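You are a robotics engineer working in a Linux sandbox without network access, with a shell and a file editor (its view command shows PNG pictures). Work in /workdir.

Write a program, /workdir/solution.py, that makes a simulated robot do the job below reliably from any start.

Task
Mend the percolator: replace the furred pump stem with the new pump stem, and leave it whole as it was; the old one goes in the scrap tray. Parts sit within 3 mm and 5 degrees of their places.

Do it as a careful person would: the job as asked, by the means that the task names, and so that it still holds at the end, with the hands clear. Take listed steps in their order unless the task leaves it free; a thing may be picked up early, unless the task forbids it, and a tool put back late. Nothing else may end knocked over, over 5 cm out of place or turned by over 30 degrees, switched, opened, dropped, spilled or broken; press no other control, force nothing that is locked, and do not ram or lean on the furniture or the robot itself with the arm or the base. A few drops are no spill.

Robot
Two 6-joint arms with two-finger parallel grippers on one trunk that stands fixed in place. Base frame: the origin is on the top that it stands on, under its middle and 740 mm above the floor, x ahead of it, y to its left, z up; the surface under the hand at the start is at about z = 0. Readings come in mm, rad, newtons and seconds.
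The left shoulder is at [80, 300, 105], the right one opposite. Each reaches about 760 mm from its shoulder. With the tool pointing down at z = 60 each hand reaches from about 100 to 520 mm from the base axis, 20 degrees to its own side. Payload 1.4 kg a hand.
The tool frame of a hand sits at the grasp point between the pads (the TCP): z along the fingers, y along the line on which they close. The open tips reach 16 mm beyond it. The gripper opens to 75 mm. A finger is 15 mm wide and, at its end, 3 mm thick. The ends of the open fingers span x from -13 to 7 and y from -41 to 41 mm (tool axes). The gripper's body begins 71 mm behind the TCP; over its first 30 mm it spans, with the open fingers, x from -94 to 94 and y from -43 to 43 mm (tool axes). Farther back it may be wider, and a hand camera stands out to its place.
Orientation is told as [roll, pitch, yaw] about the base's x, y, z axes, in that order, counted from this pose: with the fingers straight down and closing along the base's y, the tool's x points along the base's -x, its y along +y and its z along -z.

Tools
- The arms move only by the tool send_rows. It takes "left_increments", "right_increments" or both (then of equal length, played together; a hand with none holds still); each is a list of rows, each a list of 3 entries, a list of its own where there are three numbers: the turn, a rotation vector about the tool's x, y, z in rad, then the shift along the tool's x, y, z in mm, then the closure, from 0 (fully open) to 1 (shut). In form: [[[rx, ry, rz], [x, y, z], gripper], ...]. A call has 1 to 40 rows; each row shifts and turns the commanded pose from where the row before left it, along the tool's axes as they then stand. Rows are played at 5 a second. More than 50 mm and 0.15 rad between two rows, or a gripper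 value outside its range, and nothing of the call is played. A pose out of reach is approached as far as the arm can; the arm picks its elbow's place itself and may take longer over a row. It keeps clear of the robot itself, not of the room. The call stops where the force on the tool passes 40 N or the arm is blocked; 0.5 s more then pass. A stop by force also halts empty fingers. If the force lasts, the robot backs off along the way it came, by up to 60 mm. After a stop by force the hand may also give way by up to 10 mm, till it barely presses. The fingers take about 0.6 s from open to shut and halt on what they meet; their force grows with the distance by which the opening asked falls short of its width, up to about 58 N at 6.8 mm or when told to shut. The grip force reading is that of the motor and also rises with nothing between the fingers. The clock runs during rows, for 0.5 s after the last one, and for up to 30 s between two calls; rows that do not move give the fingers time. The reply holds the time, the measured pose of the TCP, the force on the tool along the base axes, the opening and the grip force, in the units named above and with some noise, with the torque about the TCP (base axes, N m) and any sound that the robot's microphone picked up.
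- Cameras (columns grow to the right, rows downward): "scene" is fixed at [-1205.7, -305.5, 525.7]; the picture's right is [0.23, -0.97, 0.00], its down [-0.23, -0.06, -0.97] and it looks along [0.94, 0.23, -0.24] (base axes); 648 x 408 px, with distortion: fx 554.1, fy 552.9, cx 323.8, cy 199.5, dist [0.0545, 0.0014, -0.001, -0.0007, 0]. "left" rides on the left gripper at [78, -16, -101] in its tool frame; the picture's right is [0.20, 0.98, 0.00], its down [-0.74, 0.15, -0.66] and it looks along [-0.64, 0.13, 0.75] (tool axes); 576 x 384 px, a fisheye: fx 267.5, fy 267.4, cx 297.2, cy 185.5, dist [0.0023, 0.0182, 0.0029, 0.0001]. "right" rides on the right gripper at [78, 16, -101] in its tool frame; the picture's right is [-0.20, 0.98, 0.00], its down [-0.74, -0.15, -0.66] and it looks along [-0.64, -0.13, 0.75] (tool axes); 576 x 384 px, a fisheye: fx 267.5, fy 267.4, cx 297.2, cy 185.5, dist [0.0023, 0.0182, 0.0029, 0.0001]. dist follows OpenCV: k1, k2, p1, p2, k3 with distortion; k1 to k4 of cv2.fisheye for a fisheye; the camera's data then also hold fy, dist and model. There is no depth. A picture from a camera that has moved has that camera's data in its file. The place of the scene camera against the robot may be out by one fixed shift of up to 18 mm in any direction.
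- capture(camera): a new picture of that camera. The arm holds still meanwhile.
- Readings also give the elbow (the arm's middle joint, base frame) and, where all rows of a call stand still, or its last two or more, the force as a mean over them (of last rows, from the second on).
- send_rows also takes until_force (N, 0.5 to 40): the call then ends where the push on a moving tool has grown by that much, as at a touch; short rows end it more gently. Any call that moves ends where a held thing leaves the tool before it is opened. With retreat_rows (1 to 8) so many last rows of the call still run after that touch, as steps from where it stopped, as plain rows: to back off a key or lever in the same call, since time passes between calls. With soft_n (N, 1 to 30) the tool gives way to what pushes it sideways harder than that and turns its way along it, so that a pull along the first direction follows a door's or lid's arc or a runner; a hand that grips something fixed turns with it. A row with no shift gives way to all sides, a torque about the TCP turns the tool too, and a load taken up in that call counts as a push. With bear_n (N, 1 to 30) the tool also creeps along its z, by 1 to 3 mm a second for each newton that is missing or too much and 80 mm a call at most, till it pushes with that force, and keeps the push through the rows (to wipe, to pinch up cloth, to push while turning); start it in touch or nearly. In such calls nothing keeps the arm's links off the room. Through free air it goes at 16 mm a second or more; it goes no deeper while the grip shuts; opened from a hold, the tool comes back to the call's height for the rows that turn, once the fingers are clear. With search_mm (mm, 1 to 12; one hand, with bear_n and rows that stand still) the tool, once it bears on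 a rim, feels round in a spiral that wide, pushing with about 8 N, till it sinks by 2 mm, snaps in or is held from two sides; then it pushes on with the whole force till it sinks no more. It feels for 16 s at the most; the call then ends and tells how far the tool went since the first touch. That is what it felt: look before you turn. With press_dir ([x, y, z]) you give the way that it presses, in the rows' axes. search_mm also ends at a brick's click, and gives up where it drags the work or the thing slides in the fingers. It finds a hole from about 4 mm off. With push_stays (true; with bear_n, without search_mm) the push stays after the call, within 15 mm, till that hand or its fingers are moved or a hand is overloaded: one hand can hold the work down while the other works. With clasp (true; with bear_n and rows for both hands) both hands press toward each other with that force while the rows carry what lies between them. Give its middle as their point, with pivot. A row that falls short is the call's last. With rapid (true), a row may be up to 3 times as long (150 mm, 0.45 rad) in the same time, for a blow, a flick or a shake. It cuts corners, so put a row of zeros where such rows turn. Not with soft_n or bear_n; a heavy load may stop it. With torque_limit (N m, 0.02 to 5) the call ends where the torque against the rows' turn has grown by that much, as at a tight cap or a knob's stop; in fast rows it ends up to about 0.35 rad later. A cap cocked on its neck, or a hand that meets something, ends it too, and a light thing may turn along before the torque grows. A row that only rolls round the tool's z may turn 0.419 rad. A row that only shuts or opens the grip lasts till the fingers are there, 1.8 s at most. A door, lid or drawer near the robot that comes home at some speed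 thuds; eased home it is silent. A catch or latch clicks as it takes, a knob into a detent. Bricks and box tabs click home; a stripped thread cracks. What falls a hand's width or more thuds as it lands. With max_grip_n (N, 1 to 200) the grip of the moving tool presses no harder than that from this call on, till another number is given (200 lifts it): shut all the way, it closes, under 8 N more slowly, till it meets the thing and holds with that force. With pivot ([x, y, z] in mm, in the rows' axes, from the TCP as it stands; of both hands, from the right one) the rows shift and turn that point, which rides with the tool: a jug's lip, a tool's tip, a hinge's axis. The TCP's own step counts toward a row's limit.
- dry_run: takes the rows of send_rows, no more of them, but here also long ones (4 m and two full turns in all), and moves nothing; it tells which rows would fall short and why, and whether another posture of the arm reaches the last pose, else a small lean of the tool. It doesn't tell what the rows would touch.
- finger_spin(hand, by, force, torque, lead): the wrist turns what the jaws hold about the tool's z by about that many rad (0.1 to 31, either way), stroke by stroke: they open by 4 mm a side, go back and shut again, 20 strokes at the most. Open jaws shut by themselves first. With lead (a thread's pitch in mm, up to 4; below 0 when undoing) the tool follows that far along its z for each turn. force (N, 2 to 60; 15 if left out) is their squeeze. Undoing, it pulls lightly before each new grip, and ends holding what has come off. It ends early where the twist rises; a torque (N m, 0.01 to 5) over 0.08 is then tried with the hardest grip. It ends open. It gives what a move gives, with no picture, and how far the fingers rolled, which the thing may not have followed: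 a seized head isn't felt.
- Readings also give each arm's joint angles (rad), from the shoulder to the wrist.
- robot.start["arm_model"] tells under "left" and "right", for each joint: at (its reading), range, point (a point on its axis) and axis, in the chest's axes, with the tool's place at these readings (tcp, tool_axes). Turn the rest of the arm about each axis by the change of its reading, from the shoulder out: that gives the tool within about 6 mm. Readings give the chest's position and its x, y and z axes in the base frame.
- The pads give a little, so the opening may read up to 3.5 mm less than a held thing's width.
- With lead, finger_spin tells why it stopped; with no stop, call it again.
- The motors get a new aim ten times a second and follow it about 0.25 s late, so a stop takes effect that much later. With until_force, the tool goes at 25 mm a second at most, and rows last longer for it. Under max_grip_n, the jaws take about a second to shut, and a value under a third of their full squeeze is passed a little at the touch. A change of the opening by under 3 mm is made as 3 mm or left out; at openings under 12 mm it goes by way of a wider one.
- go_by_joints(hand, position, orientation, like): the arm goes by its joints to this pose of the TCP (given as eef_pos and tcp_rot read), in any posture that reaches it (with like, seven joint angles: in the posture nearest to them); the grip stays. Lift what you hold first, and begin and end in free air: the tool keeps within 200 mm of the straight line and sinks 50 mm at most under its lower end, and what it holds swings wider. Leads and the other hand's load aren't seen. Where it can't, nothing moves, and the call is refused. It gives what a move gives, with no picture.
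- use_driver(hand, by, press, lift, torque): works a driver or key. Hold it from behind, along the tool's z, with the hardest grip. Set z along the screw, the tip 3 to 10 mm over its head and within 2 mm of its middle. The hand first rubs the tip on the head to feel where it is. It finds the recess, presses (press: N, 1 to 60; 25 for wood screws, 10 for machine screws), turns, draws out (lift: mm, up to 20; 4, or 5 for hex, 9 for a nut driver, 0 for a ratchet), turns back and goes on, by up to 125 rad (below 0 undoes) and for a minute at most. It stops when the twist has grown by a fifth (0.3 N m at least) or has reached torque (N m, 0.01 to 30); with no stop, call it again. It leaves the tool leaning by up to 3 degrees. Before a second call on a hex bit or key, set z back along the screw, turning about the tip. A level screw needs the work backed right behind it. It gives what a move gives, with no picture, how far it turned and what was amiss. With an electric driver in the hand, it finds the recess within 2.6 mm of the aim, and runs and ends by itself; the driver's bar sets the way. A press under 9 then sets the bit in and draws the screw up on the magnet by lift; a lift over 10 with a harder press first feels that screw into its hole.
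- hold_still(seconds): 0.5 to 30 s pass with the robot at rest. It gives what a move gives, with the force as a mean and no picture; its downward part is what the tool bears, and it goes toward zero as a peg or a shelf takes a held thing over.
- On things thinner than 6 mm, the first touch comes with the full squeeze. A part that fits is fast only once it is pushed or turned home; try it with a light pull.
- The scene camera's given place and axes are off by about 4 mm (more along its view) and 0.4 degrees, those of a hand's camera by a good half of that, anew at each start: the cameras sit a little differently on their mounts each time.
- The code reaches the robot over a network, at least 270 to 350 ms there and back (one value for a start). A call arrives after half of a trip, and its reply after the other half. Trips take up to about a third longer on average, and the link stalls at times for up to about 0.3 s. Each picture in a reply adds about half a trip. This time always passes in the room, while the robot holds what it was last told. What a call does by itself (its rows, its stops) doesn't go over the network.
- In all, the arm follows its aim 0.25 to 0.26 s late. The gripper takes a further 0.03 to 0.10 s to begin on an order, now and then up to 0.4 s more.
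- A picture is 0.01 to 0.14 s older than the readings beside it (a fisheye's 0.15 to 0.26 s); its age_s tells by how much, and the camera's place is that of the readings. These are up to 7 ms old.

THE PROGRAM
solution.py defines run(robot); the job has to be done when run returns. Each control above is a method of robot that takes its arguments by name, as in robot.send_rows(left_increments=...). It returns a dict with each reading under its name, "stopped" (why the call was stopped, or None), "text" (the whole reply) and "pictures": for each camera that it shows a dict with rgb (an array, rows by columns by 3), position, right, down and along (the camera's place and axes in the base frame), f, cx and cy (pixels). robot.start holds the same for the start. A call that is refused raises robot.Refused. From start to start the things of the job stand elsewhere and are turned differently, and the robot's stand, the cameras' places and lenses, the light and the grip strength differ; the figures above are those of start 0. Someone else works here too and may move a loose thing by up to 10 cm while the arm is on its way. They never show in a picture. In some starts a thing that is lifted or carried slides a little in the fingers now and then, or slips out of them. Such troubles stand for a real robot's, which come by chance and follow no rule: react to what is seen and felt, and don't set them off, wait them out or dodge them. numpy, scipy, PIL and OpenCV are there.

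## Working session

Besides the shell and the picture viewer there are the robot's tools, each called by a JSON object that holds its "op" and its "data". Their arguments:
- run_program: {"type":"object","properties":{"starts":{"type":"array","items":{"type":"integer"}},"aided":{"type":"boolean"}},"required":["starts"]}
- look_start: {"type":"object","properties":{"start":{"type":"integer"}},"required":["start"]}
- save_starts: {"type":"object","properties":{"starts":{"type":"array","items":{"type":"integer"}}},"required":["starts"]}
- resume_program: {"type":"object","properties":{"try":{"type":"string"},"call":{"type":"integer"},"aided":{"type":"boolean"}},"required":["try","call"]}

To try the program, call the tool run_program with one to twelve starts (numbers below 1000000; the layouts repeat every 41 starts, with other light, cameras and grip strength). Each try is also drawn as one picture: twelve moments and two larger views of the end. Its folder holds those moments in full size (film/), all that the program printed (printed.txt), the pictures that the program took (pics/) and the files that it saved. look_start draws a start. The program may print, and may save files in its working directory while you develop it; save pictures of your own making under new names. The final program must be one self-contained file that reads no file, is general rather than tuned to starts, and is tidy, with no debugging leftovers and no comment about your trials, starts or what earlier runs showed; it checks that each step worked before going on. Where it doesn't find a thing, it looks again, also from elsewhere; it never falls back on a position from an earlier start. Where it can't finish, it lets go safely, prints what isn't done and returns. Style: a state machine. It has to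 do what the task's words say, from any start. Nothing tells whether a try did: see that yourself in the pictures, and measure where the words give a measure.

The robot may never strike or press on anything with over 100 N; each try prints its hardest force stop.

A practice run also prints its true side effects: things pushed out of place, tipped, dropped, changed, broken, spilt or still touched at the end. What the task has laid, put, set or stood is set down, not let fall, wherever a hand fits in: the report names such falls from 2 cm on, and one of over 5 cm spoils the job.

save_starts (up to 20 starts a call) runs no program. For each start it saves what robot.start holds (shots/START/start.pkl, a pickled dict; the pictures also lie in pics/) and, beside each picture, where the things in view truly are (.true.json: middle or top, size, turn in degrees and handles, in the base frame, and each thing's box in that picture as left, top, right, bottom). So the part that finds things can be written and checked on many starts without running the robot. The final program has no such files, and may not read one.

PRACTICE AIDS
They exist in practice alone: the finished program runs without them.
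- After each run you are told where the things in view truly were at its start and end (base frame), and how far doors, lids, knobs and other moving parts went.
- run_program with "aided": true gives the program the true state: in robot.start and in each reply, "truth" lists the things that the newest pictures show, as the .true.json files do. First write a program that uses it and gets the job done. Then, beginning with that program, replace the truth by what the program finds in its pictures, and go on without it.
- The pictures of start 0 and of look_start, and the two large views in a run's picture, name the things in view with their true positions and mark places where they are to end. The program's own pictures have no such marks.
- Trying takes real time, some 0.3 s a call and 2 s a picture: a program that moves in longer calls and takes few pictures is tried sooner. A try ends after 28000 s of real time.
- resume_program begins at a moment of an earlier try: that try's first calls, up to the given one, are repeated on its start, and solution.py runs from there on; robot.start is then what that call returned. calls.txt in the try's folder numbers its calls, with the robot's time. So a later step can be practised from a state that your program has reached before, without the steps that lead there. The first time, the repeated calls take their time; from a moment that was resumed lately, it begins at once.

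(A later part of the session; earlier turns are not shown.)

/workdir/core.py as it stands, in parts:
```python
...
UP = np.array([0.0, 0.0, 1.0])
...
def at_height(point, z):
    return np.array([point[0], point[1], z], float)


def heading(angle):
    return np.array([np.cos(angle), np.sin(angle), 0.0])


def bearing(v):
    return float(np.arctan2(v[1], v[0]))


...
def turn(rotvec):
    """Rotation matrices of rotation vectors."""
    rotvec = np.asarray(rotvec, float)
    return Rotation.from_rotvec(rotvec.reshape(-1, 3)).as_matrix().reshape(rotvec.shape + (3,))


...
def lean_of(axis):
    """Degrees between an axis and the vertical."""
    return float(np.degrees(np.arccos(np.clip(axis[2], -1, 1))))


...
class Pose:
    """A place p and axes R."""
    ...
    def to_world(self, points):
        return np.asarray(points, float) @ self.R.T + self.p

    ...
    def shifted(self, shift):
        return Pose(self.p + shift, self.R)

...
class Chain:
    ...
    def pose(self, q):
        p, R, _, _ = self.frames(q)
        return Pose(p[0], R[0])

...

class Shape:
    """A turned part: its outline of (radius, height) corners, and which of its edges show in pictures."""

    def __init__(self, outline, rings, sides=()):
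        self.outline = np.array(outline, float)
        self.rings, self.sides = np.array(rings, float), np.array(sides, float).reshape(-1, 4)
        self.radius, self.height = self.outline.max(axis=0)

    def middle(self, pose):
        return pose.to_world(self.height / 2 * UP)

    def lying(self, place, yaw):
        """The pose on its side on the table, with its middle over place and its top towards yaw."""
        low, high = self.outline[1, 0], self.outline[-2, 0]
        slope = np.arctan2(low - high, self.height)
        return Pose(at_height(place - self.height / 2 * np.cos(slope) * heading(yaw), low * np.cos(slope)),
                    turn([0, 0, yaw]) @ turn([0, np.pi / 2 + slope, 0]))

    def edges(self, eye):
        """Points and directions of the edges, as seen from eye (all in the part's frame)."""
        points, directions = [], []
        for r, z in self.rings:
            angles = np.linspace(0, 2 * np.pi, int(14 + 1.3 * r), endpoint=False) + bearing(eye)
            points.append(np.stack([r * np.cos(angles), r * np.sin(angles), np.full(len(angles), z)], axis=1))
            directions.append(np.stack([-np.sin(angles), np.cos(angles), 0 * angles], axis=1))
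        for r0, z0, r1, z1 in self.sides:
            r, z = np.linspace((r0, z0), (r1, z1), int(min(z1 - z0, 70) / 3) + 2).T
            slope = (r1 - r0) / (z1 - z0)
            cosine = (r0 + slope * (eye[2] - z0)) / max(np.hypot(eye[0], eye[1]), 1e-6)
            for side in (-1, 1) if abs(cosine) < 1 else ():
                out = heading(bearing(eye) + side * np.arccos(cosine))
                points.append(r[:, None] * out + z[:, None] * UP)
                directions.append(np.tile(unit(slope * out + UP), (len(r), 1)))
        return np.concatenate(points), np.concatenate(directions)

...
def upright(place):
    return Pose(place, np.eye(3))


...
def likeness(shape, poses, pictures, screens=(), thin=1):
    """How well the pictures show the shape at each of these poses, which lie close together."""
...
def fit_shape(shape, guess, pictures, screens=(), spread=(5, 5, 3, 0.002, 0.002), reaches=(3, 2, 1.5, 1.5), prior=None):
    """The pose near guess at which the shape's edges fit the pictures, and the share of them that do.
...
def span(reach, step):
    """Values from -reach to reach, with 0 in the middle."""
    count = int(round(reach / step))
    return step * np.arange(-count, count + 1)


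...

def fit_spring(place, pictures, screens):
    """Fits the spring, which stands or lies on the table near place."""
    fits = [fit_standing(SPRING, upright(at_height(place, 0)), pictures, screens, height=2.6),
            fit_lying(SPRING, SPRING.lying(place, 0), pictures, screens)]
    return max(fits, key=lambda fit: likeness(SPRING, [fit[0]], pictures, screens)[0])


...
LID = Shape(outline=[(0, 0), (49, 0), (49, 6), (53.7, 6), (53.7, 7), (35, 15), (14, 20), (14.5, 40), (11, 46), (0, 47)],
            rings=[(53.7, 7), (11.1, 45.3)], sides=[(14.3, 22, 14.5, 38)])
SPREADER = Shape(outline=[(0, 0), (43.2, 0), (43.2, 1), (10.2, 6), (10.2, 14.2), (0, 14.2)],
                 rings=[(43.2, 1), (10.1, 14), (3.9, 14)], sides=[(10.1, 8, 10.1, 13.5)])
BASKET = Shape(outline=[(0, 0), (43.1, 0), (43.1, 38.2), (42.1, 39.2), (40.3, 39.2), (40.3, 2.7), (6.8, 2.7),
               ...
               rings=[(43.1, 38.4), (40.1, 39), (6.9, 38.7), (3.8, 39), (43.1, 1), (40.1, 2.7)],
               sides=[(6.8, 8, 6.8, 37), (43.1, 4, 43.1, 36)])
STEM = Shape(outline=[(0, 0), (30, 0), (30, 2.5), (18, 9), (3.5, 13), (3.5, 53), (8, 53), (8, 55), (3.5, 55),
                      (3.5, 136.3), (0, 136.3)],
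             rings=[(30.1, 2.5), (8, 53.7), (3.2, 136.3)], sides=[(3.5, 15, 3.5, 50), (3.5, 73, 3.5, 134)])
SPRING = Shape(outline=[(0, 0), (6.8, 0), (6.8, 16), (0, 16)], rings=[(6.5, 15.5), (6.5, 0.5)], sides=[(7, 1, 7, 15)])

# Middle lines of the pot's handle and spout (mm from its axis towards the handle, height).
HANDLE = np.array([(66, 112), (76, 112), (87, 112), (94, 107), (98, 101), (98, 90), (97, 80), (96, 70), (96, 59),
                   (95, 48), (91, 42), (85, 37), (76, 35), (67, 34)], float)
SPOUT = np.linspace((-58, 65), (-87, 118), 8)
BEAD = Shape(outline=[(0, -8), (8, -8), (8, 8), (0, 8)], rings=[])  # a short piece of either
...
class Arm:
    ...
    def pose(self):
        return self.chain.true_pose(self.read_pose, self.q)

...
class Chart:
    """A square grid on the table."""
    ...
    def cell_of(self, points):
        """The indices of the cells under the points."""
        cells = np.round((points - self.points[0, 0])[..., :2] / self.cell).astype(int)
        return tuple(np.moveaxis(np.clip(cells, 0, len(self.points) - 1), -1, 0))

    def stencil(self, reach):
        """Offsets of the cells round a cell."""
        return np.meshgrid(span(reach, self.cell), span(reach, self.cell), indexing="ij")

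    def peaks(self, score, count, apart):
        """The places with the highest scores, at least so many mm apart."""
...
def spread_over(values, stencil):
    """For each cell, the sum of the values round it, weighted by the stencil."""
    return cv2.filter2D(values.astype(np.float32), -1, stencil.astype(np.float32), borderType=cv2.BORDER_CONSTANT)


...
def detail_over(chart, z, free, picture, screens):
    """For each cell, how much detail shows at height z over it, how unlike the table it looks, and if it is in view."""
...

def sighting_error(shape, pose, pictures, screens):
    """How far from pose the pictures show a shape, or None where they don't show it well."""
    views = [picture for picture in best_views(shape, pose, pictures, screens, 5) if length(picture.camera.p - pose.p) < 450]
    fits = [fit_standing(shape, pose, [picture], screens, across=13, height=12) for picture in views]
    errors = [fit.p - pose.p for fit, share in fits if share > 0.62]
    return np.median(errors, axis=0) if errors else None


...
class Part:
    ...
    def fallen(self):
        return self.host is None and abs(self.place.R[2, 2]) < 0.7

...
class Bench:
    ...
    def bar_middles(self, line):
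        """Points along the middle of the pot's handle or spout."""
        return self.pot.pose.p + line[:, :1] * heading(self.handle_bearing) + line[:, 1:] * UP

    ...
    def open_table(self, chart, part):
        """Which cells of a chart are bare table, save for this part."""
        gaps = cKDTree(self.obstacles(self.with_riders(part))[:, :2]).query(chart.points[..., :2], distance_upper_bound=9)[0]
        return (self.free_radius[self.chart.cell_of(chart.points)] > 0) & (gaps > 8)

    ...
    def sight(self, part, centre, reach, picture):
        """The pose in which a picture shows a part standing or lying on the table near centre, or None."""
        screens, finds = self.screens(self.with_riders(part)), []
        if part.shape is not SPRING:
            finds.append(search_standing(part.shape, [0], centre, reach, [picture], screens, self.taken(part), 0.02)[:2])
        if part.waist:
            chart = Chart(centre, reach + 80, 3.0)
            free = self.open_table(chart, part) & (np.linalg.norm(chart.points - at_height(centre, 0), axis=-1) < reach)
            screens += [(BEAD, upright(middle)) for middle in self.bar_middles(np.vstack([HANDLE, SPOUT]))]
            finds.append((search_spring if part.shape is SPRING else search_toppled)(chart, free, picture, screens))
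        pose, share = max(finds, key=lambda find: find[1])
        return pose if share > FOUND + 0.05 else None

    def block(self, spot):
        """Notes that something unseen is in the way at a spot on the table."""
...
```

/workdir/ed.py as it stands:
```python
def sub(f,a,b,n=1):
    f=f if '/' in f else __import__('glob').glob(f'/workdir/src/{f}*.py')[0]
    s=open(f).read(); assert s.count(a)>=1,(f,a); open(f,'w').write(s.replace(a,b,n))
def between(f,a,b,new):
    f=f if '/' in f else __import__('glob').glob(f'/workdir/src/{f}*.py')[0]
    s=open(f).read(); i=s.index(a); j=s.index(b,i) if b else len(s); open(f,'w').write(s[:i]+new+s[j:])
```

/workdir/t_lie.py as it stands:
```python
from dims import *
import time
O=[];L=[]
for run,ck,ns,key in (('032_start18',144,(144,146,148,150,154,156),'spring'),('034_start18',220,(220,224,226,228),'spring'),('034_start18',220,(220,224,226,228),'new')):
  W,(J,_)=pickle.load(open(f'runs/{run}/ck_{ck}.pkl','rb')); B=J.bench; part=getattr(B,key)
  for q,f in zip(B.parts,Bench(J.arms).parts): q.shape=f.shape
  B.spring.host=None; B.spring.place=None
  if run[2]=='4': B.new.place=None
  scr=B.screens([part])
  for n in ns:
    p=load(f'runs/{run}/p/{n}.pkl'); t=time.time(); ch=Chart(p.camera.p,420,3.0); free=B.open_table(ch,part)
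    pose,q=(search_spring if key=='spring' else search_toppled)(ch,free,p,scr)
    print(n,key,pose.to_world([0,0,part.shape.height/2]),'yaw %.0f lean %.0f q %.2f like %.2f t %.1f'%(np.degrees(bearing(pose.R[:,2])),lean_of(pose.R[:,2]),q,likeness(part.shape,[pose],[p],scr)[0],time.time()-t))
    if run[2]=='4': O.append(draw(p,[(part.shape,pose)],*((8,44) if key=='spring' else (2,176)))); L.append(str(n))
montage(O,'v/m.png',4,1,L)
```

View /workdir/v/m.png

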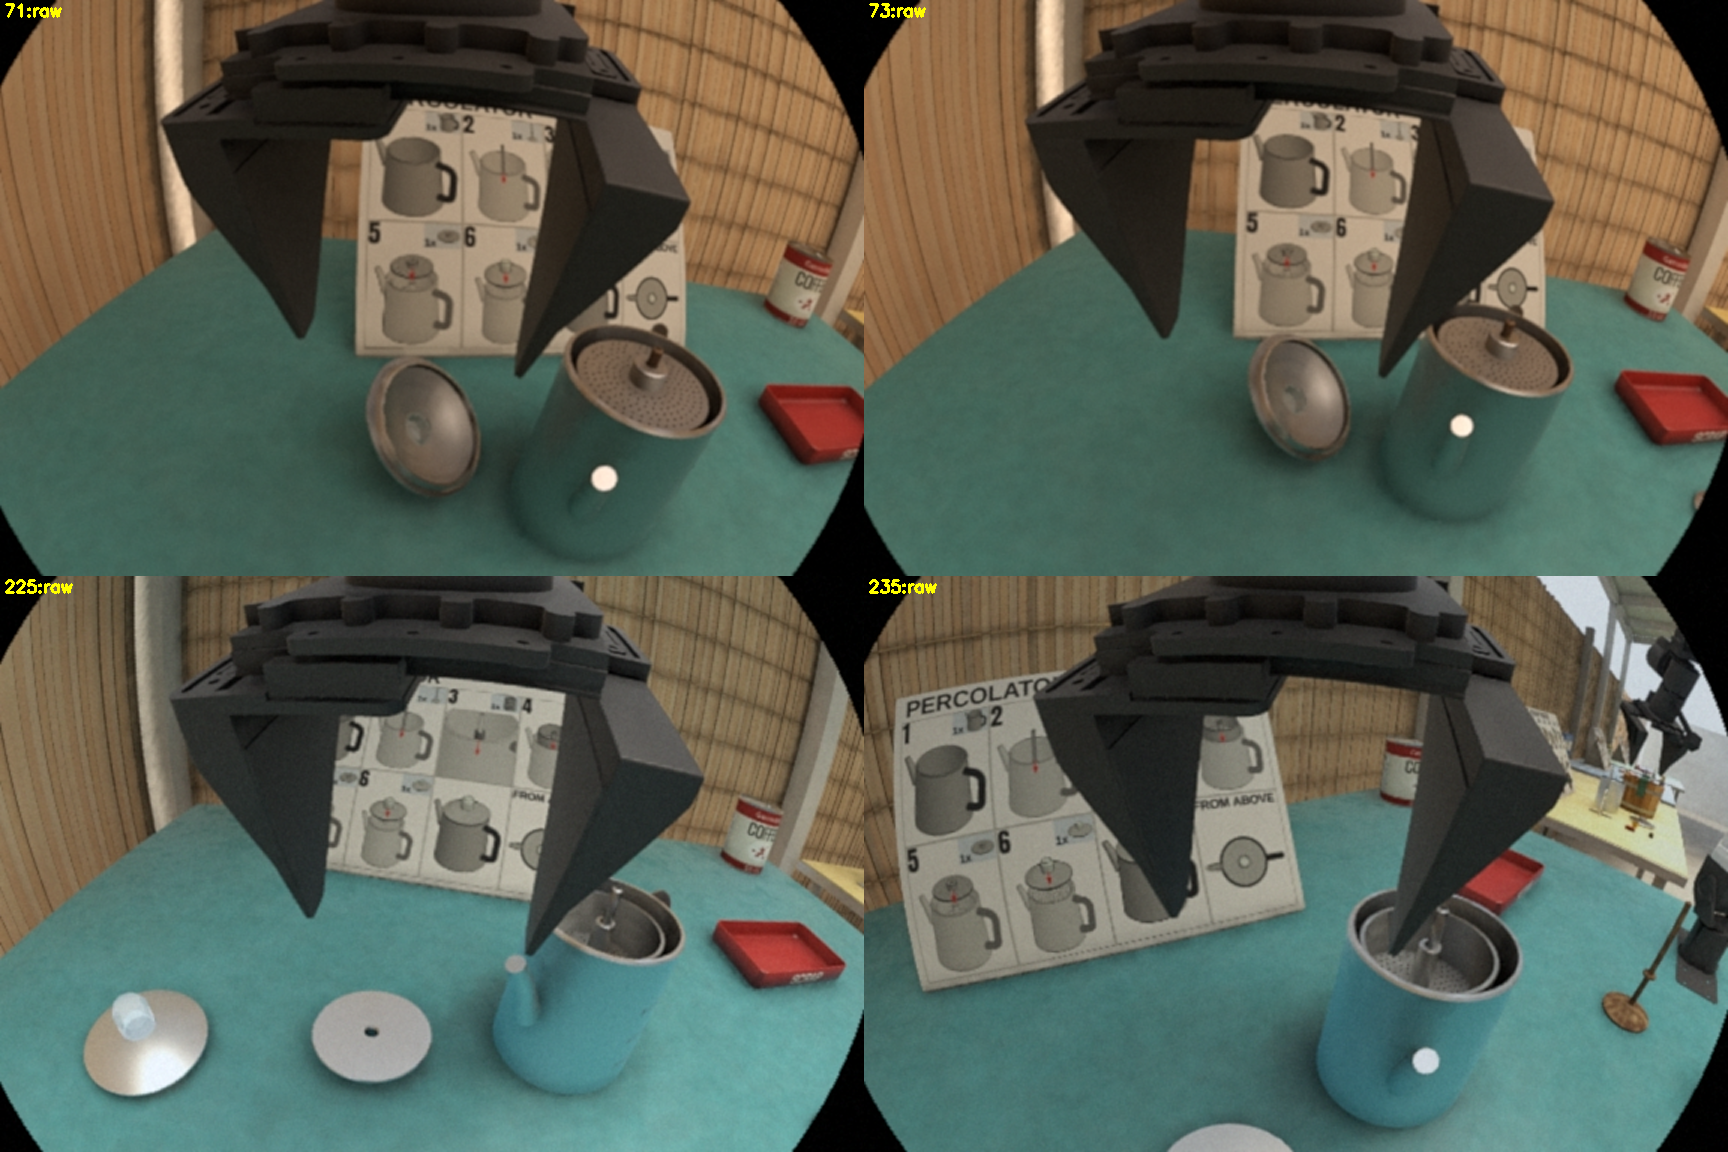

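```bash
cd /workdir && cat t_right.py ed.py core.py build.py stub.sh; sed -n 1,40p dims.py; grep -n "lying\|\.fallen\|\.rights" src/*.py | cut -c1-170
```

```text
from t_plan import *
rng=np.random.default_rng(int(sys.argv[2]))
for k in range(int(sys.argv[3])):
    s=int(rng.choice([1,2,3,4,6,7,8,9,10,11,12,13,18])); J=setup(s)
    if J is None: continue
    B=J.bench
    for _ in range(4):
        m=J.planner.next_move(); m.part.host=m.host; m.part.place=upright(m.spot) if m.host is None else None
    part=getattr(B,sys.argv[1]); part.host=None
    while True:
        p=B.pot.place.p+[*rng.normal(0,130,2),0]-[60,0,0]; part.place=part.shape.lying(p,rng.uniform(-3.14,3.14))
        if cKDTree(B.obstacles(B.with_riders(part))).query(part.pose.to_world(part.surface))[0].min()>8 and p[0]>0: break
    t=time.time(); gap=cKDTree(B.obstacles(B.with_riders(part))[:,:2]).query(p[:2])[0]
    print(s,p[:2].round(),'gap %.0f'%gap,'top %.0f'%np.degrees(bearing(part.pose.R[:,2])),end=' ')
    try: J.planner.least_ease=3; m=J.planner.righting(part); print(m.arm.side,m.pitch,m.give_pitch,np.degrees([wrap(m.take_swing),m.give_swing]).round(),m.spot.round(),'%.0fs'%(time.time()-t))
    except Trouble as e: print('!!',e)
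def sub(f,a,b,n=1):
    f=f if '/' in f else __import__('glob').glob(f'/workdir/src/{f}*.py')[0]
    s=open(f).read(); assert s.count(a)>=1,(f,a); open(f,'w').write(s.replace(a,b,n))
def between(f,a,b,new):
    f=f if '/' in f else __import__('glob').glob(f'/workdir/src/{f}*.py')[0]
    s=open(f).read(); i=s.index(a); j=s.index(b,i) if b else len(s); open(f,'w').write(s[:i]+new+s[j:])
"""Replaces the pump stem of a percolator."""

import itertools
from functools import cached_property

import cv2
import numpy as np
from scipy import ndimage
from scipy.sparse import coo_matrix
from scipy.sparse.csgraph import connected_components
from scipy.spatial import cKDTree
from scipy.spatial.transform import Rotation

# The gripper in the tool frame (mm); a finger's y counts from its pad.
FINGERTIP_CORNERS = np.array([[5.7, -39.5, 16.0], [5.7, 39.5, 16.0]])
FINGER_SOLIDS = [
    [(6, 0, 16), (6, 3, 16), (-4, 0, 16), (-4, 2, 16), (7, 0, 0), (7, 6, 0), (-13, 0, 0), (-13, 3, 0)],
    [(7, 0, 0), (7, 6, 0), (-13, 0, 0), (11, 0, -52), (11, 25, -52), (-62, 0, -58), (11, 25, -70), (11, 0, -70)],
]
PALM_SOLID = [(x, y, z) for x in (-45, 34) for y in (-46, 46) for z in (-71, -100)]
# Balls (x, y, z, radius) that cover a finger, and the rest of the hand.
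FINGER_BALLS = np.array([(1, 2, 11, 5), (-3, 3, 0, 9), (-8, 5, -15, 13), (-2, 10, -33, 13), (-24, 6, -33, 13),
                         (-1, 12, -55, 15), (-28, 10, -55, 15), (-54, 6, -58, 15), (-80, 4, -67, 13)], float)
HAND_BALLS = np.array([(x, y, -88, 22) for x in (-26, 16) for y in (-28, 28)]
                      + [(0, 0, z, 34) for z in (-118, -150, -186)] + [(55, 0, -120, 16), (86, 0, -110, 28)], float)
# The pole between the arms, as (radius, height) corners, and the plate under each arm.
POLE = [(50, 0), (50, 45), (38, 50), (38, 100), (22, 110), (22, 600)]
BASE_PLATE = (70.0, 200.0, 15.0)

UP = np.array([0.0, 0.0, 1.0])
FINGERS_DOWN = np.diag([-1.0, 1.0, -1.0])

FOUND = 0.5  # the share of a shape's edges that has to fit a picture
SOUND_ERROR = 0.55  # pixels by which features may miss after a good calibration
SURVEY_VIEWS = [  # degrees inward, radius, height, pitch, swing, roll
    (0, 270, 230, 25, 0, 0), (-40, 220, 210, 15, 0, 0), (-10, 200, 205, 15, 0, -25), (20, 260, 260, 35, -25, 20),
    (30, 200, 205, 15, 0, 0), (45, 270, 235, 25, 25, -25), (55, 200, 280, 40, 0, 0), (60, 190, 205, 15, 0, 25),
    (85, 180, 205, 15, 0, 0), (35, 280, 225, 22, 0, 0)]


def unit(v):
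    v = np.asarray(v, float)
    return v / np.maximum(np.linalg.norm(v, axis=-1, keepdims=True), 1e-12)


def length(v):
    return float(np.linalg.norm(v))


def at_height(point, z):
    return np.array([point[0], point[1], z], float)


def heading(angle):
    return np.array([np.cos(angle), np.sin(angle), 0.0])


def bearing(v):
    return float(np.arctan2(v[1], v[0]))


def wrap(angle):
    return (angle + np.pi) % (2 * np.pi) - np.pi


def turn(rotvec):
    """Rotation matrices of rotation vectors."""
    rotvec = np.asarray(rotvec, float)
    return Rotation.from_rotvec(rotvec.reshape(-1, 3)).as_matrix().reshape(rotvec.shape + (3,))


def turn_of(matrix):
    return Rotation.from_matrix(matrix).as_rotvec()


def turn_between(a, b):
    """The least rotation that takes direction a to direction b."""
    axis = np.cross(a, b)
    return turn(unit(axis) * np.arctan2(length(axis), np.dot(a, b)))


def lean_of(axis):
    """Degrees between an axis and the vertical."""
    return float(np.degrees(np.arccos(np.clip(axis[2], -1, 1))))


def orthonormal(matrix):
    u, _, vt = np.linalg.svd(np.asarray(matrix, float))
    return u @ vt


def pointing(yaw, pitch, roll=0.0):
    """Tool axes with the fingers raised by pitch degrees from straight down towards yaw (rad)."""
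    return (turn([0, 0, yaw]) @ turn([0, -np.radians(pitch), 0]) @ FINGERS_DOWN
            @ turn([0, 0, np.radians(roll)]))


class Pose:
    """A place p and axes R."""

    def __init__(self, p, R):
        self.p, self.R = np.array(p, float), np.array(R, float)

    def __mul__(self, other):
        return Pose(self.p + self.R @ other.p, self.R @ other.R)

    def inverse(self):
        return Pose(-self.R.T @ self.p, self.R.T)

    def to_world(self, points):
        return np.asarray(points, float) @ self.R.T + self.p

    def to_local(self, points):
        return (np.asarray(points, float) - self.p) @ self.R

    def shifted(self, shift):
        return Pose(self.p + shift, self.R)

    def towards(self, other, share):
        return Pose(self.p + share * (other.p - self.p),
                    self.R @ turn(share * turn_of(self.R.T @ other.R)))

    def angle_to(self, other):
        return length(turn_of(self.R.T @ other.R))


class Chain:
    """Kinematics of one arm, and how its true joint angles differ from the motors' readings."""

    JOINTS = [0, 1, 3, 4, 5, 6]
    SAG = np.radians([0, 0.05, 0.09, 0.4, 0.65, 0])  # rad for each N m of the links' weight

    def __init__(self, model, chest):
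        self.zero = np.array(model["at"])[self.JOINTS]
        self.limits = np.array(model["range"])[self.JOINTS]
        self.points = chest.to_world(np.array(model["point"])[self.JOINTS])
        self.axes = unit(np.array(model["axis"])[self.JOINTS]) @ chest.R.T
        self.tool = chest * Pose(model["tcp"], orthonormal(np.transpose(model["tool_axes"])))
        self.base = at_height(self.points[0], 0)
        self.offsets, self.shift = np.zeros(6), np.zeros(3)

    def frames(self, q):
        """Tool place and axes, and the joints' points and axes, for each row of joint angles."""
        q = np.atleast_2d(q)
        turns = turn((q - self.zero)[:, :, None] * self.axes)
        R, shift = np.tile(np.eye(3), (len(q), 1, 1)), np.zeros((len(q), 3))
        points, axes = np.empty((2, len(q), 6, 3))
        for j in range(6):
            points[:, j], axes[:, j] = R @ self.points[j] + shift, R @ self.axes[j]
            R = R @ turns[:, j]
            shift = points[:, j] - R @ self.points[j]
        return R @ self.tool.p + shift, R @ self.tool.R, points, axes

    def pose(self, q):
        p, R, _, _ = self.frames(q)
        return Pose(p[0], R[0])

    def slack(self, q):
        """True less read joint angles."""
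        tcp, _, points, axes = self.frames(q)
        weights = [(1, 1.2, (points[:, 1] + points[:, 2]) / 2), (2, 0.9, (points[:, 2] + points[:, 3]) / 2),
                   (3, 0.7, points[:, 3]), (5, 0.7, (points[:, 5] + tcp) / 2)]
        torque = np.zeros((len(tcp), 6))
        for last, mass, centre in weights:
            moments = np.cross(centre[:, None] - points, [0, 0, -0.0098 * mass])
            torque[:, :last + 1] += np.sum(moments * axes, axis=2)[:, :last + 1]
        return self.offsets + self.SAG * torque

    def true_pose(self, read_pose, q):
        """Where the tool truly is at these readings."""
        return (read_pose * self.pose(q).inverse() * self.pose(q + self.slack(q)[0])).shifted(self.shift)

    def solve(self, poses):
        """Read joint angles that truly give these poses, and their least distance to a joint's end."""
        p, R = np.array([t.p for t in poses]) - self.shift, np.array([t.R for t in poses])
        q = np.tile([0, 0.4, 1.3, 1.0, 1.57, 0.0], (len(p), 1))
        q[:, 0] = self.zero[0] + self.axes[0, 2] * (
            np.arctan2(p[:, 1] - self.base[1], p[:, 0] - self.base[0]) - bearing(self.tool.p - self.base))
        for _ in range(30):
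            tcp, axes_now, points, axes = self.frames(q)
            error = np.hstack([(p - tcp) / 200, turn_of(R @ axes_now.transpose(0, 2, 1))])
            if np.abs(error).max() < 1e-5:
                break
            jacobian = np.concatenate([np.cross(axes, tcp[:, None] - points) / 200, axes], axis=2)
            step = np.linalg.solve(jacobian @ jacobian.transpose(0, 2, 1) + 1e-3 * np.eye(6),
                                   jacobian @ error[:, :, None])[:, :, 0]
            step /= np.maximum(1, np.abs(step).max(axis=1, keepdims=True) / 0.5)
            q = np.clip(q + step, self.limits[:, 0] - 0.2, self.limits[:, 1] + 0.2)
        read = q - self.slack(q - self.offsets)
        both = np.stack([q, read])
        room = np.minimum(both - self.limits[:, 0], self.limits[:, 1] - both).min(axis=(0, 2))
        room = np.minimum(room, (read[:, 2] - 0.45) / 2)
        return read, np.where(np.abs(error).max(axis=1) < 2e-3, room, -1.0)


class Picture:
    """A hand camera's picture with the camera's pose."""

    def __init__(self, data):
        self.rgb = np.asarray(data["rgb"], np.uint8)
        self.focus = np.array([data["f"], data["fy"]], float)
        self.centre = np.array([data["cx"], data["cy"]], float)
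        self.dist = np.array(data["dist"], float)
        self.read_pose = Pose(data["position"], orthonormal(
            np.transpose([data["right"], data["down"], data["along"]])))
        self.camera = self.read_pose
        self.tool = None
        self.arm = None
        self.q = None
        self.usable = None

    def bend(self, angle):
        a2, k = angle * angle, self.dist
        return 1 + a2 * (k[0] + a2 * (k[1] + a2 * (k[2] + a2 * k[3])))

    def project_local(self, points):
        across = np.hypot(points[..., 0], points[..., 1]) + 1e-9
        angle = np.minimum(np.arctan2(across, points[..., 2]), 1.6)
        return points[..., :2] * (angle * self.bend(angle) / across)[..., None] * self.focus + self.centre

    def project(self, points):
        return self.project_local(self.camera.to_local(points))

    def local_rays(self, pixels):
        flat = (np.asarray(pixels, float) - self.centre) / self.focus
        bent = np.linalg.norm(flat, axis=-1) + 1e-12
        angle = bent
        for _ in range(8):
            angle = bent / self.bend(angle)
        return np.concatenate([flat * (np.sin(angle) / bent)[..., None], np.cos(angle)[..., None]], axis=-1)

    def rays(self, pixels):
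        return self.local_rays(pixels) @ self.camera.R.T

    def mask_own_hand(self, width):
        """Marks the pixels that show the room, not the fingers or the dark corners."""
        rows, cols = self.rgb.shape[:2]
        mask = np.zeros((rows, cols), np.uint8)
        cv2.circle(mask, tuple(int(c) for c in self.centre), int(1.1 * self.focus[0]), 1, -1)
        mask[:2], mask[-2:], mask[:, :2], mask[:, -2:] = 0, 0, 0, 0
        hand = np.zeros_like(mask)
        solids = [np.array(solid, float) * [1, side, 1] + [0, side * width / 2, 0]
                  for solid in FINGER_SOLIDS for side in (-1, 1)] + [np.array(PALM_SOLID, float)]
        for solid in solids:
            between = (solid[:, None] + solid[None]).reshape(-1, 3) / 2
            outline = cv2.convexHull(np.round(self.project(self.tool.to_world(between))).astype(np.int32))
            cv2.fillConvexPoly(hand, outline, 1)
        self.usable = (mask & (1 - cv2.dilate(hand, np.ones((5, 5), np.uint8)))).astype(np.float32)

    @cached_property
    def tones(self):
        """Smoothed colours on a scale that doesn't depend on the exposure."""
        rgb = self.rgb.astype(np.float32) + 4
        level = np.percentile(rgb[self.usable > 0].mean(axis=1), 50)
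        return cv2.GaussianBlur(100 * np.sqrt(rgb / level), (0, 0), 0.7).astype(np.float32)

    @cached_property
    def slopes(self):
        """Products of the colour gradients (xx, xy, yy) and the mask."""
        gx = cv2.Sobel(self.tones, cv2.CV_32F, 1, 0, scale=1 / 8)
        gy = cv2.Sobel(self.tones, cv2.CV_32F, 0, 1, scale=1 / 8)
        return np.dstack([(gx * gx).sum(2), (gx * gy).sum(2), (gy * gy).sum(2), self.usable])

    @cached_property
    def hues(self):
        """Logarithms of red and of blue over green."""
        logs = np.log(cv2.GaussianBlur(self.rgb.astype(np.float32) + 6, (0, 0), 1.0))
        return np.dstack([logs[..., 0] - logs[..., 1], logs[..., 2] - logs[..., 1]])


def sample(image, pixels):
    """Bilinear values of an image at pixels; zero outside it."""
    flat = pixels.reshape(-1, 2)
    grid = np.zeros((-(-len(flat) // 1024) * 1024, 2), np.float32)
    grid[:len(flat)] = flat
    values = cv2.remap(image, grid.reshape(-1, 1024, 2), None, cv2.INTER_LINEAR)
    return values.reshape(len(grid), -1)[:len(flat)].reshape(pixels.shape[:-1] + image.shape[2:])


def robust_fit(residuals, x, prior, spread, scale, rounds):
    """Gauss-Newton with Cauchy weights on the rows of residuals(x) and a normal prior on x."""
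    x, spread = np.array(x, float), np.asarray(spread, float)
    for _ in range(rounds):
        now = residuals(x)
        weights = 1 / np.sqrt(1 + np.sum(now * now, axis=1, keepdims=True) / scale ** 2) / scale
        steps = np.diag(np.minimum(spread, 1.0) * 1e-3)
        jacobian = np.stack([((residuals(x + step) - now) * weights).ravel() * s / step.sum()
                             for step, s in zip(steps, spread)], axis=1)
        normal = jacobian.T @ jacobian + np.eye(len(x))
        x -= spread * np.linalg.solve(normal, jacobian.T @ (now * weights).ravel() + (x - prior) / spread)
    return x


def find_fingertips(pictures):
    """Pixels of the two open fingertips, from pictures that differ in all but the hand."""
    first = pictures[0]
    light = np.percentile([p.rgb.max(axis=2) / np.median(p.rgb.max(axis=2)) for p in pictures], 60, axis=0)
    tips = []
    for corner in FINGERTIP_CORNERS:
        left, top = np.round(first.project(first.tool.to_world(corner))).astype(int) - 20
        patch = cv2.resize(light[top:top + 45, left:left + 41], None, fx=6, fy=6, interpolation=cv2.INTER_CUBIC)
        dark = patch < (np.percentile(patch, 4) + np.percentile(patch, 60)) / 2
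        _, labels, stats, _ = cv2.connectedComponentsWithStats(dark.astype(np.uint8))
        rows, cols = np.nonzero(labels == 1 + np.argmax(stats[1:, cv2.CC_STAT_AREA]))
        tip = np.array([cols[rows < rows.min() + 9].mean(), rows.min()])
        tips.append((tip + 0.5) / 6 - 0.5 + [left, top])
    return np.array(tips)


def track_features(pictures):
< truncated lines 333-2038 >
...):
        """Sees that the part is still in its place."""
        part = self.move.part
        before = part.pose.p
        self.find(self.move.arm, part)
        return self.choose if length(part.pose.p - before) > 25 or part.fallen != self.move.fallen else self.grasp

    def grasp(self):
        move = self.move
        arm, part = move.arm, move.part
        self.park(self.bench.other(arm))
        arm.closure = 0.0
        if move.rights:
            arm.grip(part.opening)
        over = move.grasp(part.pose).shifted(self.hover() * UP)
        if part.shape is SPRING and not move.rights:
            pictures = self.look_across(arm, over.shifted(10 * UP), 50)
        else:
            self.travel(arm, over)
            pictures = [arm.look()]
        try:
            pose = self.measure(part, pictures)
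        except Moved:
            part.missed()
            raise
        if part.fallen != move.fallen:
            raise Moved(f"the {part.name} isn't as it looked")
        grasp = move.grasp(pose)
        arm.closure = 1 - part.opening / 75
        arm.settle(grasp.shifted(self.hover() * UP), 1.5)
        if arm.feel(grasp, 5, 6) > 3:
            raise Trouble(f"the hand met something at the {part.name}")
        arm.settle(arm.aim, 0.8)
        arm.grip(0, part.force)
        if not -3 < arm.width - part.width < 3 + 6 * part.fallen:
            part.missed()
            raise Trouble(f"the fingers closed to {arm.width:.0f} mm on the {part.name}")
        self.grip = arm.pose.inverse() * (pose if part.fallen else upright(pose.p))
        self.grip.p[1] = 0
        if part.shape is SPRING:
            self.threaded = np.zeros(3) if part.host is None else self.off_stem(part.host)
        return self.lift

    def lift(self):
        bench, arm, part = self.bench, self.move.arm, self.move.part
        start, rise = arm.aim, self.planner.lift(part, part.pose.p, part.host)
        if arm.feel(start.shifted(rise * UP), 25 if part is bench.lid else 8, 6) > 5:
            arm.feel(start, 5, 4)
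            self.grip = None
            raise Trouble(f"the {part.name} doesn't come off")
        part.host, part.astray = None, False
        self.check_grip(arm.look())
        if self.holder is not None:
            self.let_go_of_pot()
        self.nudges, self.correction = 0, np.zeros(3)
        return self.set_down if self.move.host is None else self.align

    def set_down(self):
        bench, move = self.bench, self.move
        arm = move.arm
        if move.spot[2] > 0 and not self.find_tray(arm):
            move.spot = at_height(bench.tray.p, TRAY_FLOOR)
        self.park(bench.other(arm))
        self.travel(arm, self.holding_at(move.spot + 45 * UP))
        self.check_grip(arm.look())
        arm.move(self.holding_at(move.spot + 16 * UP), step=12)
        short = arm.feel(self.holding_at(move.spot - 22 * UP), 4, 3, slack=30)
        if short >= 30:
            self.check_grip(arm.look())
        if not short or self.footing()[2] > move.spot[2] + 10:
            bench.block(move.spot)
            raise Trouble(f"the {move.part.name} didn't meet the table")
        return self.release

    def align(self):
        """Holds the part over its host, and measures both in the same pictures."""
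        bench, move = self.bench, self.move
        arm, part, host = move.arm, move.part, move.host
        top = bench.top(host.root)
        self.park(bench.other(arm))
        over = self.holding_at(at_height(host.pose.p, top + (15 if part.shape is STEM else 27)))
        pictures = self.look_across(arm, over, part.shape.radius + 43)
        self.check_grip(pictures[-1])
        try:
            pose = self.measure(host, pictures)
        except Moved:
            return self.find_host
        if host.shape is STEM:
            self.target = pose.to_world(STEM.height * UP) + (part.seat - STEM.height) * UP
        else:
            self.target = at_height(pose.to_world(POT.height * UP), pose.p[2] + part.seat)
        return self.seat

    def find_host(self):
        """The host has been moved: looks for it, and plans the rest of the move anew."""
        move = self.move
        self.troubles += 1
        if self.troubles > self.MOST_TROUBLES:
            raise Trouble(f"the {move.host.name} can't be made out")
        self.find(self.bench.other(move.arm), move.host)
        self.move = self.planner.again(move)
        return self.set_down if self.move.host is None else self.align

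    def seat(self):
        """Lowers the part by feel."""
        bench, move = self.bench, self.move
        arm, part = move.arm, move.part
        nudge = np.add(NUDGES[self.nudges], (part.lead, SIDE_LEAD)) * [1, arm.inward]
        target = self.target + self.correction + turn([0, 0, arm.outward(self.target) + move.give_swing]) @ [*nudge, 0]
        clear = self.clearance()
        entry = 12 if part.shape is STEM else clear - 9
        arm.settle(self.holding_at(target + clear * UP), 1.0, step=10)
        arm.heard = ""
        if not arm.feel(self.holding_at(target + entry * UP), 5, 8 if part.shape is STEM else 4):
            arm.settle(arm.aim, 0.5)
            arm.feel(self.holding_at(target - 8 * UP), 3, 2, slack=12)
        if 5.5 <= self.shortfall() < 22:
            self.check_grip(arm.look())
        short = self.shortfall()
        if part is bench.lid and (short < 7 or "snap" in arm.heard):
            return self.press_lid
        if part is bench.spring and short < SPRING.height:
            miss = self.off_stem(move.host) - self.threaded
            if length(miss) < 7:
                return self.release
            self.correction = self.correction - 5 * turn([0, 0, bearing(arm.aim.R[:, 2])]) @ unit(miss)
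        elif -6.5 < short < 5.5:
            return self.release
        return self.back_off

    def back_off(self):
        """Lifts a part that is blocked, for another try."""
        arm = self.move.arm
        self.nudges += 1
        arm.move(arm.aim.shifted((self.clearance() - self.shortfall()) * UP), step=6)
        if self.nudges == len(NUDGES):
            raise Trouble(f"the {self.move.part.name} doesn't go on")
        return self.align

    def press_lid(self):
        """Pushes the lid till it is heard to snap home.

        A lid that cocks leans the way it has to go. If a level one fails twice, the stem under it is seated anew.
        """
        arm, lid = self.move.arm, self.bench.lid
        touch = arm.pose
        for force in (22, 31):
            if "snap" not in arm.heard:
                arm.feel(touch.shifted(-0.8 * force * UP), force, 2, slack=30)
            arm.move(arm.pose.shifted(1.5 * UP), step=8)
            if "snap" in arm.heard:
                return self.release
            self.check_grip(arm.look())
            if lean_of(lid.place.R[:, 2]) > 2.5:
                self.correction = self.correction + 3 * unit(at_height(lid.place.R[:, 2], 0))
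                return self.back_off
        self.troubles += 2
        self.lid_failures += 1
        lid.astray = True
        self.bench.new.astray = self.lid_failures % 2 == 0
        return self.release

    def release(self):
        move = self.move
        arm, part = move.arm, move.part
        part.place, part.host = arm.pose * self.grip, move.host
        if not part.fallen:
            part.place = upright(self.footing())
        self.grip = None
        arm.grip(part.opening)
        if part.shape is SPRING and part.host is not None:
            arm.grip(0, part.force)
            if arm.width < part.width - 3:
                part.astray = part.lost = True
            arm.grip(part.opening)
        arm.move(arm.aim.shifted(max(self.bench.top(part.root) + 29 - arm.aim.p[2], 30) * UP), step=10)
        return self.check

    def check(self):
        """Sees that the part is where it was put."""
        arm, part = self.move.arm, self.move.part
        picture = self.find(arm, part)
        if part.host is not None and part.shape is not SPRING:
            pose, share = fit_standing(part.shape, part.pose, [picture], self.bench.screens([part]), 4, 4, 0.05)
            if share < 0.3 or length(pose.p - part.pose.p) > 8:
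                part.astray = True
                raise Trouble(f"the {part.name} isn't in its seat")
        return self.choose

    def recover(self):
        """Gets the hands clear; a part that is still held is put aside."""
        move = self.move
        if move is None:
            return self.choose if self.bench.tray else self.locate
        arm = move.arm
        self.planner.snags.append(move.grasp(move.part.pose) if self.grip is None else self.holding_at(move.end))
        if self.grip is None and arm.closure > 1 - move.part.opening / 75:
            arm.grip(move.part.opening)
        if self.holder is not None:
            self.let_go_of_pot()
        if arm.aim.p[2] < 170:
            arm.feel(Pose(at_height(arm.aim.p, 175), arm.aim.R), 10, 10)
        if self.grip is None:
            return self.choose
        if not move.rights:
            self.move = self.planner.aside(move.part, [arm], [arm], move)
        return self.set_down

    def give_up(self):
        """Lowers what is held till it rests, lets go and lifts the hands."""
        for arm in self.arms:
            if self.carries(arm):
                arm.feel(arm.pose.shifted(-(self.footing()[2] + 10) * UP), 4, 5)
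            if self.carries(arm) or arm is self.holder:
                arm.grip(arm.width + 24)
            if arm.pose.p[2] < 170:
                arm.feel(Pose(at_height(arm.pose.p, 175), arm.aim.R), 10, 10)
        return None

    def finish(self):
        for arm in self.arms:
            self.park(arm)
        return None


def run(robot):
    job = Job(robot)
    job.run(job.survey)
import glob,sys
def source():
    return '\n\n'.join(open(f).read() for f in sorted(glob.glob('/workdir/src/*.py')))
def make(out='/workdir/core.py'): open(out,'w').write(source())
if __name__=='__main__': make(*sys.argv[1:])
#!/bin/bash
# stub.sh module : dev stub as solution.py (after an import check)
cd /workdir; python build.py && printf "import sys; sys.path.insert(0,'/workdir')\nfrom $1 import run\n" > solution.py && (cd /tmp && python -c "import runpy; print('ok',runpy.run_path('/workdir/solution.py')['run'])")
from harness import *
from view import path
from mont import montage
def P(run,*names): return [load(path(run,n)) for n in names]
def tb(p,key):
    t=[t for n,t in p.T.items() if key in n][0]; return np.array([*t['centre'][:2],t['foot_top_z'][0]],float)
def draw(p,items,k=4,size=130,centre=None):
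    im=p.rgb[:,:,::-1]; sh,pose=items[0]
    c=p.project(pose.to_world([0,0,sh.height/2]) if centre is None else centre)
    x0=int(np.clip(c[0]-size/2,0,576-size));y0=int(np.clip(c[1]-size/2,0,384-size))
    im=cv2.resize(np.ascontiguousarray(im[y0:y0+size,x0:x0+size]),None,fx=k,fy=k,interpolation=cv2.INTER_CUBIC)
    for i,(sh,pose) in enumerate(items):
        pts,_=visible_edges(sh,pose,p,[it for j,it in enumerate(items) if j!=i])
        for u in p.project(pose.to_world(pts)): cv2.circle(im,tuple(((u-[x0,y0]+.5)*k*8-4).astype(int).tolist()),8,[(0,0,255),(0,255,255),(255,0,255),(0,255,0)][i%4],-1,cv2.LINE_AA,3)
    return np.ascontiguousarray(im[::-1,::-1])
def heat(pics,poses,R,Z,arc):
    H=np.zeros((len(Z),len(R)));N=H.copy()
    for p,pose in zip(pics,poses):
        a=bearing(pose.to_local(p.camera.p))+np.radians(arc)
        o=np.stack([np.cos(a),np.sin(a),0*a],1);d=np.stack([-np.sin(a),np.cos(a),0*a],1)
        pts=R[None,:,None,None]*o+Z[:,None,None,None]*UP
        s,u=edge_strength(p,*in_picture(p,pose.to_world(pts),np.broadcast_to(d@pose.R.T,pts.shape)))
        H+=(u*s/(s+6)).sum(2);N+=u.sum(2)
    return H/(N+1)
def peaks(H,R,Z,n=10):
    m=(ndimage.maximum_filter(H,9)==H); i,j=np.nonzero(m); o=np.argsort(-H[i,j])[:n]
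    return ' '.join('(%.1f,%.1f):%.2f'%(R[j[k]],Z[i[k]],H[i[k],j[k]]) for k in o)
if __name__=='__main__':
    sets={'stemA':(Shape([(0,0),(30,0),(30,2),(3.5,13),(3.5,137)],[(30,2)],[(3.5,75,3.5,135)]),P(15,'A0','A1','A3'),'furred',0,(35,140)),
     'stemB':(Shape([(0,0),(30,0),(30,2),(3.5,13),(3.5,137)],[(30,2)],[(3.5,75,3.5,135)]),P(15,'B0','B1','B3'),'new pump',0,(35,140)),
     'basket':(Shape([(0,0),(43.5,0),(43.5,40)],[(43.5,40)]),P(14,'bas_put','bas_put2','bas_put3'),'grounds',0,(50,45)),
     'spreader':(Shape([(0,0),(44,0),(44,2)],[(44,2)]),P(14,'spr_put','spr_put2','spr_put3'),'spreader',0,(50,20)),
     'lid':(Shape([(0,0),(54,0),(54,7)],[(54,7)]),P(14,'lid_put','lid_put2','lid_put3'),'lid',0,(60,50)),
     'pot':(Shape([(0,0),(58,0),(53.5,125)],[(53.5,125)]),P(15,'empty0','empty1','empty2','empty3','A0','A2','old_put3'),'percolator pot',1,(62,130))}
    O=[]
    for name,(sh,pics,key,ispot,(rm,zm)) in sets.items():
        g=tb(pics[-1],key)
        if ispot: g=g-6*heading(np.radians(-62))
        pose,q=fit_shape(sh,upright(g),pics,reaches=(6,4,3,2,1.5,1.5))
        each=[fit_shape(sh,pose,[p],spread=(1,1,.3,.002,.002))[0] for p in pics]
src/25_shapes.py:12:    def lying(self, place, yaw):
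src/25_shapes.py:172:def fit_lying(shape, guess, pictures, screens=()):
src/25_shapes.py:179:        pose = shape.lying(middle, angle)
src/25_shapes.py:190:            fit_lying(SPRING, SPRING.lying(place, 0), pictures, screens)]
src/45_search.py:118:    rod = STEM.lying(np.zeros(3), 0).to_world(np.arange(30, 131, 20)[:, None] * UP)
src/45_search.py:133:        pose, share = fit_lying(STEM, STEM.lying(place, yaws[i]), [picture], screens)
src/50_bench.py:151:            if other.fallen:
src/50_bench.py:165:        """The pose in which a picture shows a part standing or lying on the table near centre, or None."""
src/55_plan.py:11:        self.rights, self.fallen = give_pitch is not None, part.fallen
src/55_plan.py:17:        if self.rights:
src/55_plan.py:24:        axes = pointing(self.arm.outward(base) + self.give_swing, self.give_pitch if self.rights else self.pitch)
src/55_plan.py:25:        if not self.rights:
src/55_plan.py:166:        if apart > 200 or nearest.fallen:
src/55_plan.py:214:            if part.fallen:
src/60_job.py:146:        if root.fallen or root is bench.spring:
src/60_job.py:172:        point = mark.shape.middle(mark.pose) if mark.fallen else mark.pose.p + mark.shape.rings[0, 1] * UP
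src/60_job.py:218:        if part.fallen or part.shape is SPRING:
src/60_job.py:346:        self.troubles += self.move.rights
src/60_job.py:410:        return self.choose if length(part.pose.p - before) > 25 or part.fallen != self.move.fallen else self.grasp
src/60_job.py:417:        if move.rights:
src/60_job.py:420:        if part.shape is SPRING and not move.rights:
src/60_job.py:430:        if part.fallen != move.fallen:
src/60_job.py:439:        if not -3 < arm.width - part.width < 3 + 6 * part.fallen:
src/60_job.py:442:        self.grip = arm.pose.inverse() * (pose if part.fallen else upright(pose.p))
src/60_job.py:571:        if not part.fallen:
src/60_job.py:609:        if not move.rights:
```

```bash
cd /workdir && cp -r src /tmp/src_045 && cat > e_tmp.py <<'EOF'
from ed import *
between('25','class Shape:','    def edges(self','''class Shape:
    """A turned part: its outline of (radius, height) corners, and which of its edges show in pictures.

    The rings under it show only from below. rests are the degrees of tilt at which it can lie on a table.
    """

    def __init__(self, outline, rings, sides=(), under=(), rests=()):
        self.outline, self.rests = np.array(outline, float), rests
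        self.rings, self.under, self.sides = np.array(rings, float), under, np.array(sides, float).reshape(-1, 4)
        self.radius, self.height = self.outline.max(axis=0)

    def middle(self, pose):
        return pose.to_world(self.height / 2 * UP)

    def lying(self, place, yaw, rest=0):
        """The pose in one of its rests, with its middle over place and its top towards yaw."""
        axes = turn([0, 0, yaw]) @ turn([0, np.radians(self.rests[rest]), 0])
        return Pose(at_height(place - self.height / 2 * axes[:, 2], -np.min(self.outline @ axes[2, ::2])), axes)

''')
sub('25','        for r, z in self.rings:','        for r, z in [*self.rings, *self.under] if eye[2] < 0 else self.rings:')
between('25','def fit_lying(','def fit_spring(','''def fit_among(shape, guesses, offsets, pictures, screens, spread):
    """Fits a shape that is about at one of the guesses, shifted by one of the offsets."""
    ranked = []
    for guess in guesses:
        scores = likeness(shape, [guess.shifted(offset) for offset in offsets], pictures, screens, thin=2)
        ranked.append((scores.max(), guess.shifted(offsets[np.argmax(scores)])))
    fits = [fit_shape(shape, pose, pictures, screens, spread) for _, pose in sorted(ranked, key=lambda entry: -entry[0])[:4]]
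    return max(fits, key=lambda fit: likeness(shape, [fit[0]], pictures, screens)[0])


def fit_lying(shape, guess, pictures, screens=()):
    """Fits a long shape that lies near guess; the shorter it is, the more it may be turned from there."""
    middle, yaw = shape.middle(guess), bearing(guess.R[:, 2])
    offsets = [x * heading(yaw) + y * heading(yaw + np.pi / 2)
               for x in span(5 + shape.height / 8, 1.5) for y in span(6, 1.2)]
    guesses = [shape.lying(middle, angle) for angle in yaw + span(min(24 / shape.height, np.pi / 2), 3 / shape.height)]
    return fit_among(shape, guesses, offsets, pictures, screens, (3, 3, 2, 0.1, 0.02))


def fit_overturned(shape, place, pictures, screens):
    """Fits a flat shape that lies on its back or on its edge near place."""
    offsets = [(x, y, 0) for x in span(24, 2) for y in span(24, 2)]
    guesses = [shape.lying(place, yaw, rest) for rest, tilt in enumerate(shape.rests)
               for yaw in np.radians(range(0, 360, 8 if tilt < 180 else 360))]
    return fit_among(shape, guesses, offsets, pictures, screens, (3, 3, 2, 0.05, 0.03))


''')
sub('26','rings=[(53.7, 7), (11.1, 45.3)], sides=[(14.3, 22, 14.5, 38)])','rings=[(53.7, 7), (11.1, 45.3)], sides=[(14.3, 22, 14.5, 38)], under=[(53.7, 6), (48.5, 0)], rests=(138, 180))')
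sub('26','sides=[(10.1, 8, 10.1, 13.5)])','sides=[(10.1, 8, 10.1, 13.5)], under=[(43.2, 0), (3.9, 0)], rests=(180,))')
sub('26','sides=[(6.8, 8, 6.8, 37), (43.1, 4, 43.1, 36)])','sides=[(6.8, 8, 6.8, 37), (43.1, 4, 43.1, 36)], under=[(43.1, 0), (3.8, 0)], rests=(90, 180))')
sub('26','(3.5, 73, 3.5, 134)])','(3.5, 73, 3.5, 134)], rests=(101.2,))')
sub('26','SPRING = Shape(outline=[(0, 0), (6.8, 0), (6.8, 16), (0, 16)], rings=[(6.5, 15.5), (6.5, 0.5)], sides=[(7, 1, 7, 15)])','SPRING = Shape(outline=[(0, 0), (6.8, 0), (6.8, 16), (0, 16)],\n               rings=[(6.5, 15.5), (6.5, 0.5)], sides=[(7, 1, 7, 15)], rests=(90,))')
sub('45','def sighting_error(','''def search_overturned(shape, chart, free, picture, screens):
    """Seeks a flat shape that doesn't stand, as a blot on the free cells. Returns its pose and how sure that is."""
    _, odd, shown = detail_over(chart, shape.lying(np.zeros(3), 0).p[2], free, picture, screens)
    off = np.hypot(*chart.stencil(shape.radius + 40))
    within, around = off < 0.8 * shape.radius, np.abs(off - shape.radius - 25) < 12
    score = free * (spread_over(odd, within) / within.sum() - 0.5 * spread_over(odd, around) / around.sum())
    fits = [(upright(np.zeros(3)), 0.0)]
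    for place in chart.peaks(score, 2, 50):
        if score[chart.cell_of(place)] > 0.3:
            fits.append(fit_overturned(shape, place, [picture], screens))
    return max(fits, key=lambda fit: fit[1])


def sighting_error(''')
between('50','        if part.waist:\n            chart','        pose, share = max(finds','''        chart = Chart(centre, reach + 80, 3.0)
        free = self.open_table(chart, part) & (np.linalg.norm(chart.points - at_height(centre, 0), axis=-1) < reach)
        screens += [(BEAD, upright(middle)) for middle in self.bar_middles(np.vstack([HANDLE, SPOUT]))]
        if part.waist:
            finds.append((search_spring if part.shape is SPRING else search_toppled)(chart, free, picture, screens))
        else:
            finds.append(search_overturned(part.shape, chart, free, picture, screens))
''')
sub('50','''        return self.host is None and abs(self.place.R[2, 2]) < 0.7''','''        return self.host is None and 45 < lean_of(self.place.R[:, 2]) <= (135 if self.shape is SPRING else 180)''')
EOF
python e_tmp.py && python build.py && cat t_plan.py | head -30; grep -n "def " t_spr.py t_lie.py | head
```

```text
"""offline: plans the whole job on all layouts with true positions"""
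import sys,time
from harness import *
from tab import truth
class Rb: pass
def leaflet(t):
    a=np.radians(t['yaw']);c=np.array([*t['centre'][:2],0.]);u=heading(a);v=heading(a+np.pi/2); v=v*np.sign(v@c)
    return np.array([c+x*u+y*v+z*UP for x in np.arange(-210,211,15) for y in (-98,-50,0,50) for z in np.arange(0,290,22)]),c,u,v
def setup(s,shift=None):
    r=Rb(); r.start=pickle.load(open(f'shots/{s}/start.pkl','rb')); T=truth(s)
    extra={0:{'new pump stem':{'centre':[148,42]}}}; T={**extra.get(s,{}),**T}
    if 'new pump stem' not in T or 'percolator lid' not in T: return None
    J=Job(r); B=J.bench
    for a in J.arms: a.aim=a.rest
    B.pot.place=upright([*T['percolator lid']['centre'][:2],0]); B.handle_bearing=np.radians(T['percolator lid']['yaw'])
    B.new.place=upright([*T['new pump stem']['centre'][:2],0]); B.tray=Pose([*T['scrap tray']['centre'][:2],0],turn([0,0,np.radians(T['scrap tray']['yaw'])]))
    L,c,u,v=leaflet(T['percolator leaflet']); B.fixtures=np.concatenate([B.fixtures,L,surface_points([(50,0),(50,140),(0,140)],15)+[*T['coffee can']['centre'][:2],0]])
    P=B.chart.points; bare=~((np.abs((P-c)@u)<215)&(np.abs((P-c)@v)<100))&(np.abs(P[...,1])<720)
    bare&=~np.all(np.abs(B.tray.to_local(P)[...,:2])<[104,60],axis=-1)
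    if s in(0,5,26,31): bare&=(P[...,1]-P[...,0]<330)
    B.free_radius=ndimage.distance_transform_edt(bare)*8
    return J
def sim(J):
    B=J.bench; out=[]
    for k in range(16):
        m=J.planner.next_move()
        if m is None: return out
        txt=f"{m.arm.side[0].upper()}:{m.part.name[:4]}>{m.host.name[:3] if m.host else '%d,%d'%tuple(m.spot[:2])} {m.pitch}"+('/%d/%d'%tuple(np.degrees([m.take_swing,m.give_swing]).round()) if m.take_swing or m.give_swing else '')
        out.append(txt)
        if m.brace: g=m.brace; out.append('h%d/%d'%(np.degrees(np.arccos(-g.R[2,2])).round(),np.degrees(wrap(bearing(g.R[:,2])-B.handle_bearing-np.pi)).round()))
t_spr.py:4:def tb(p,k):
```

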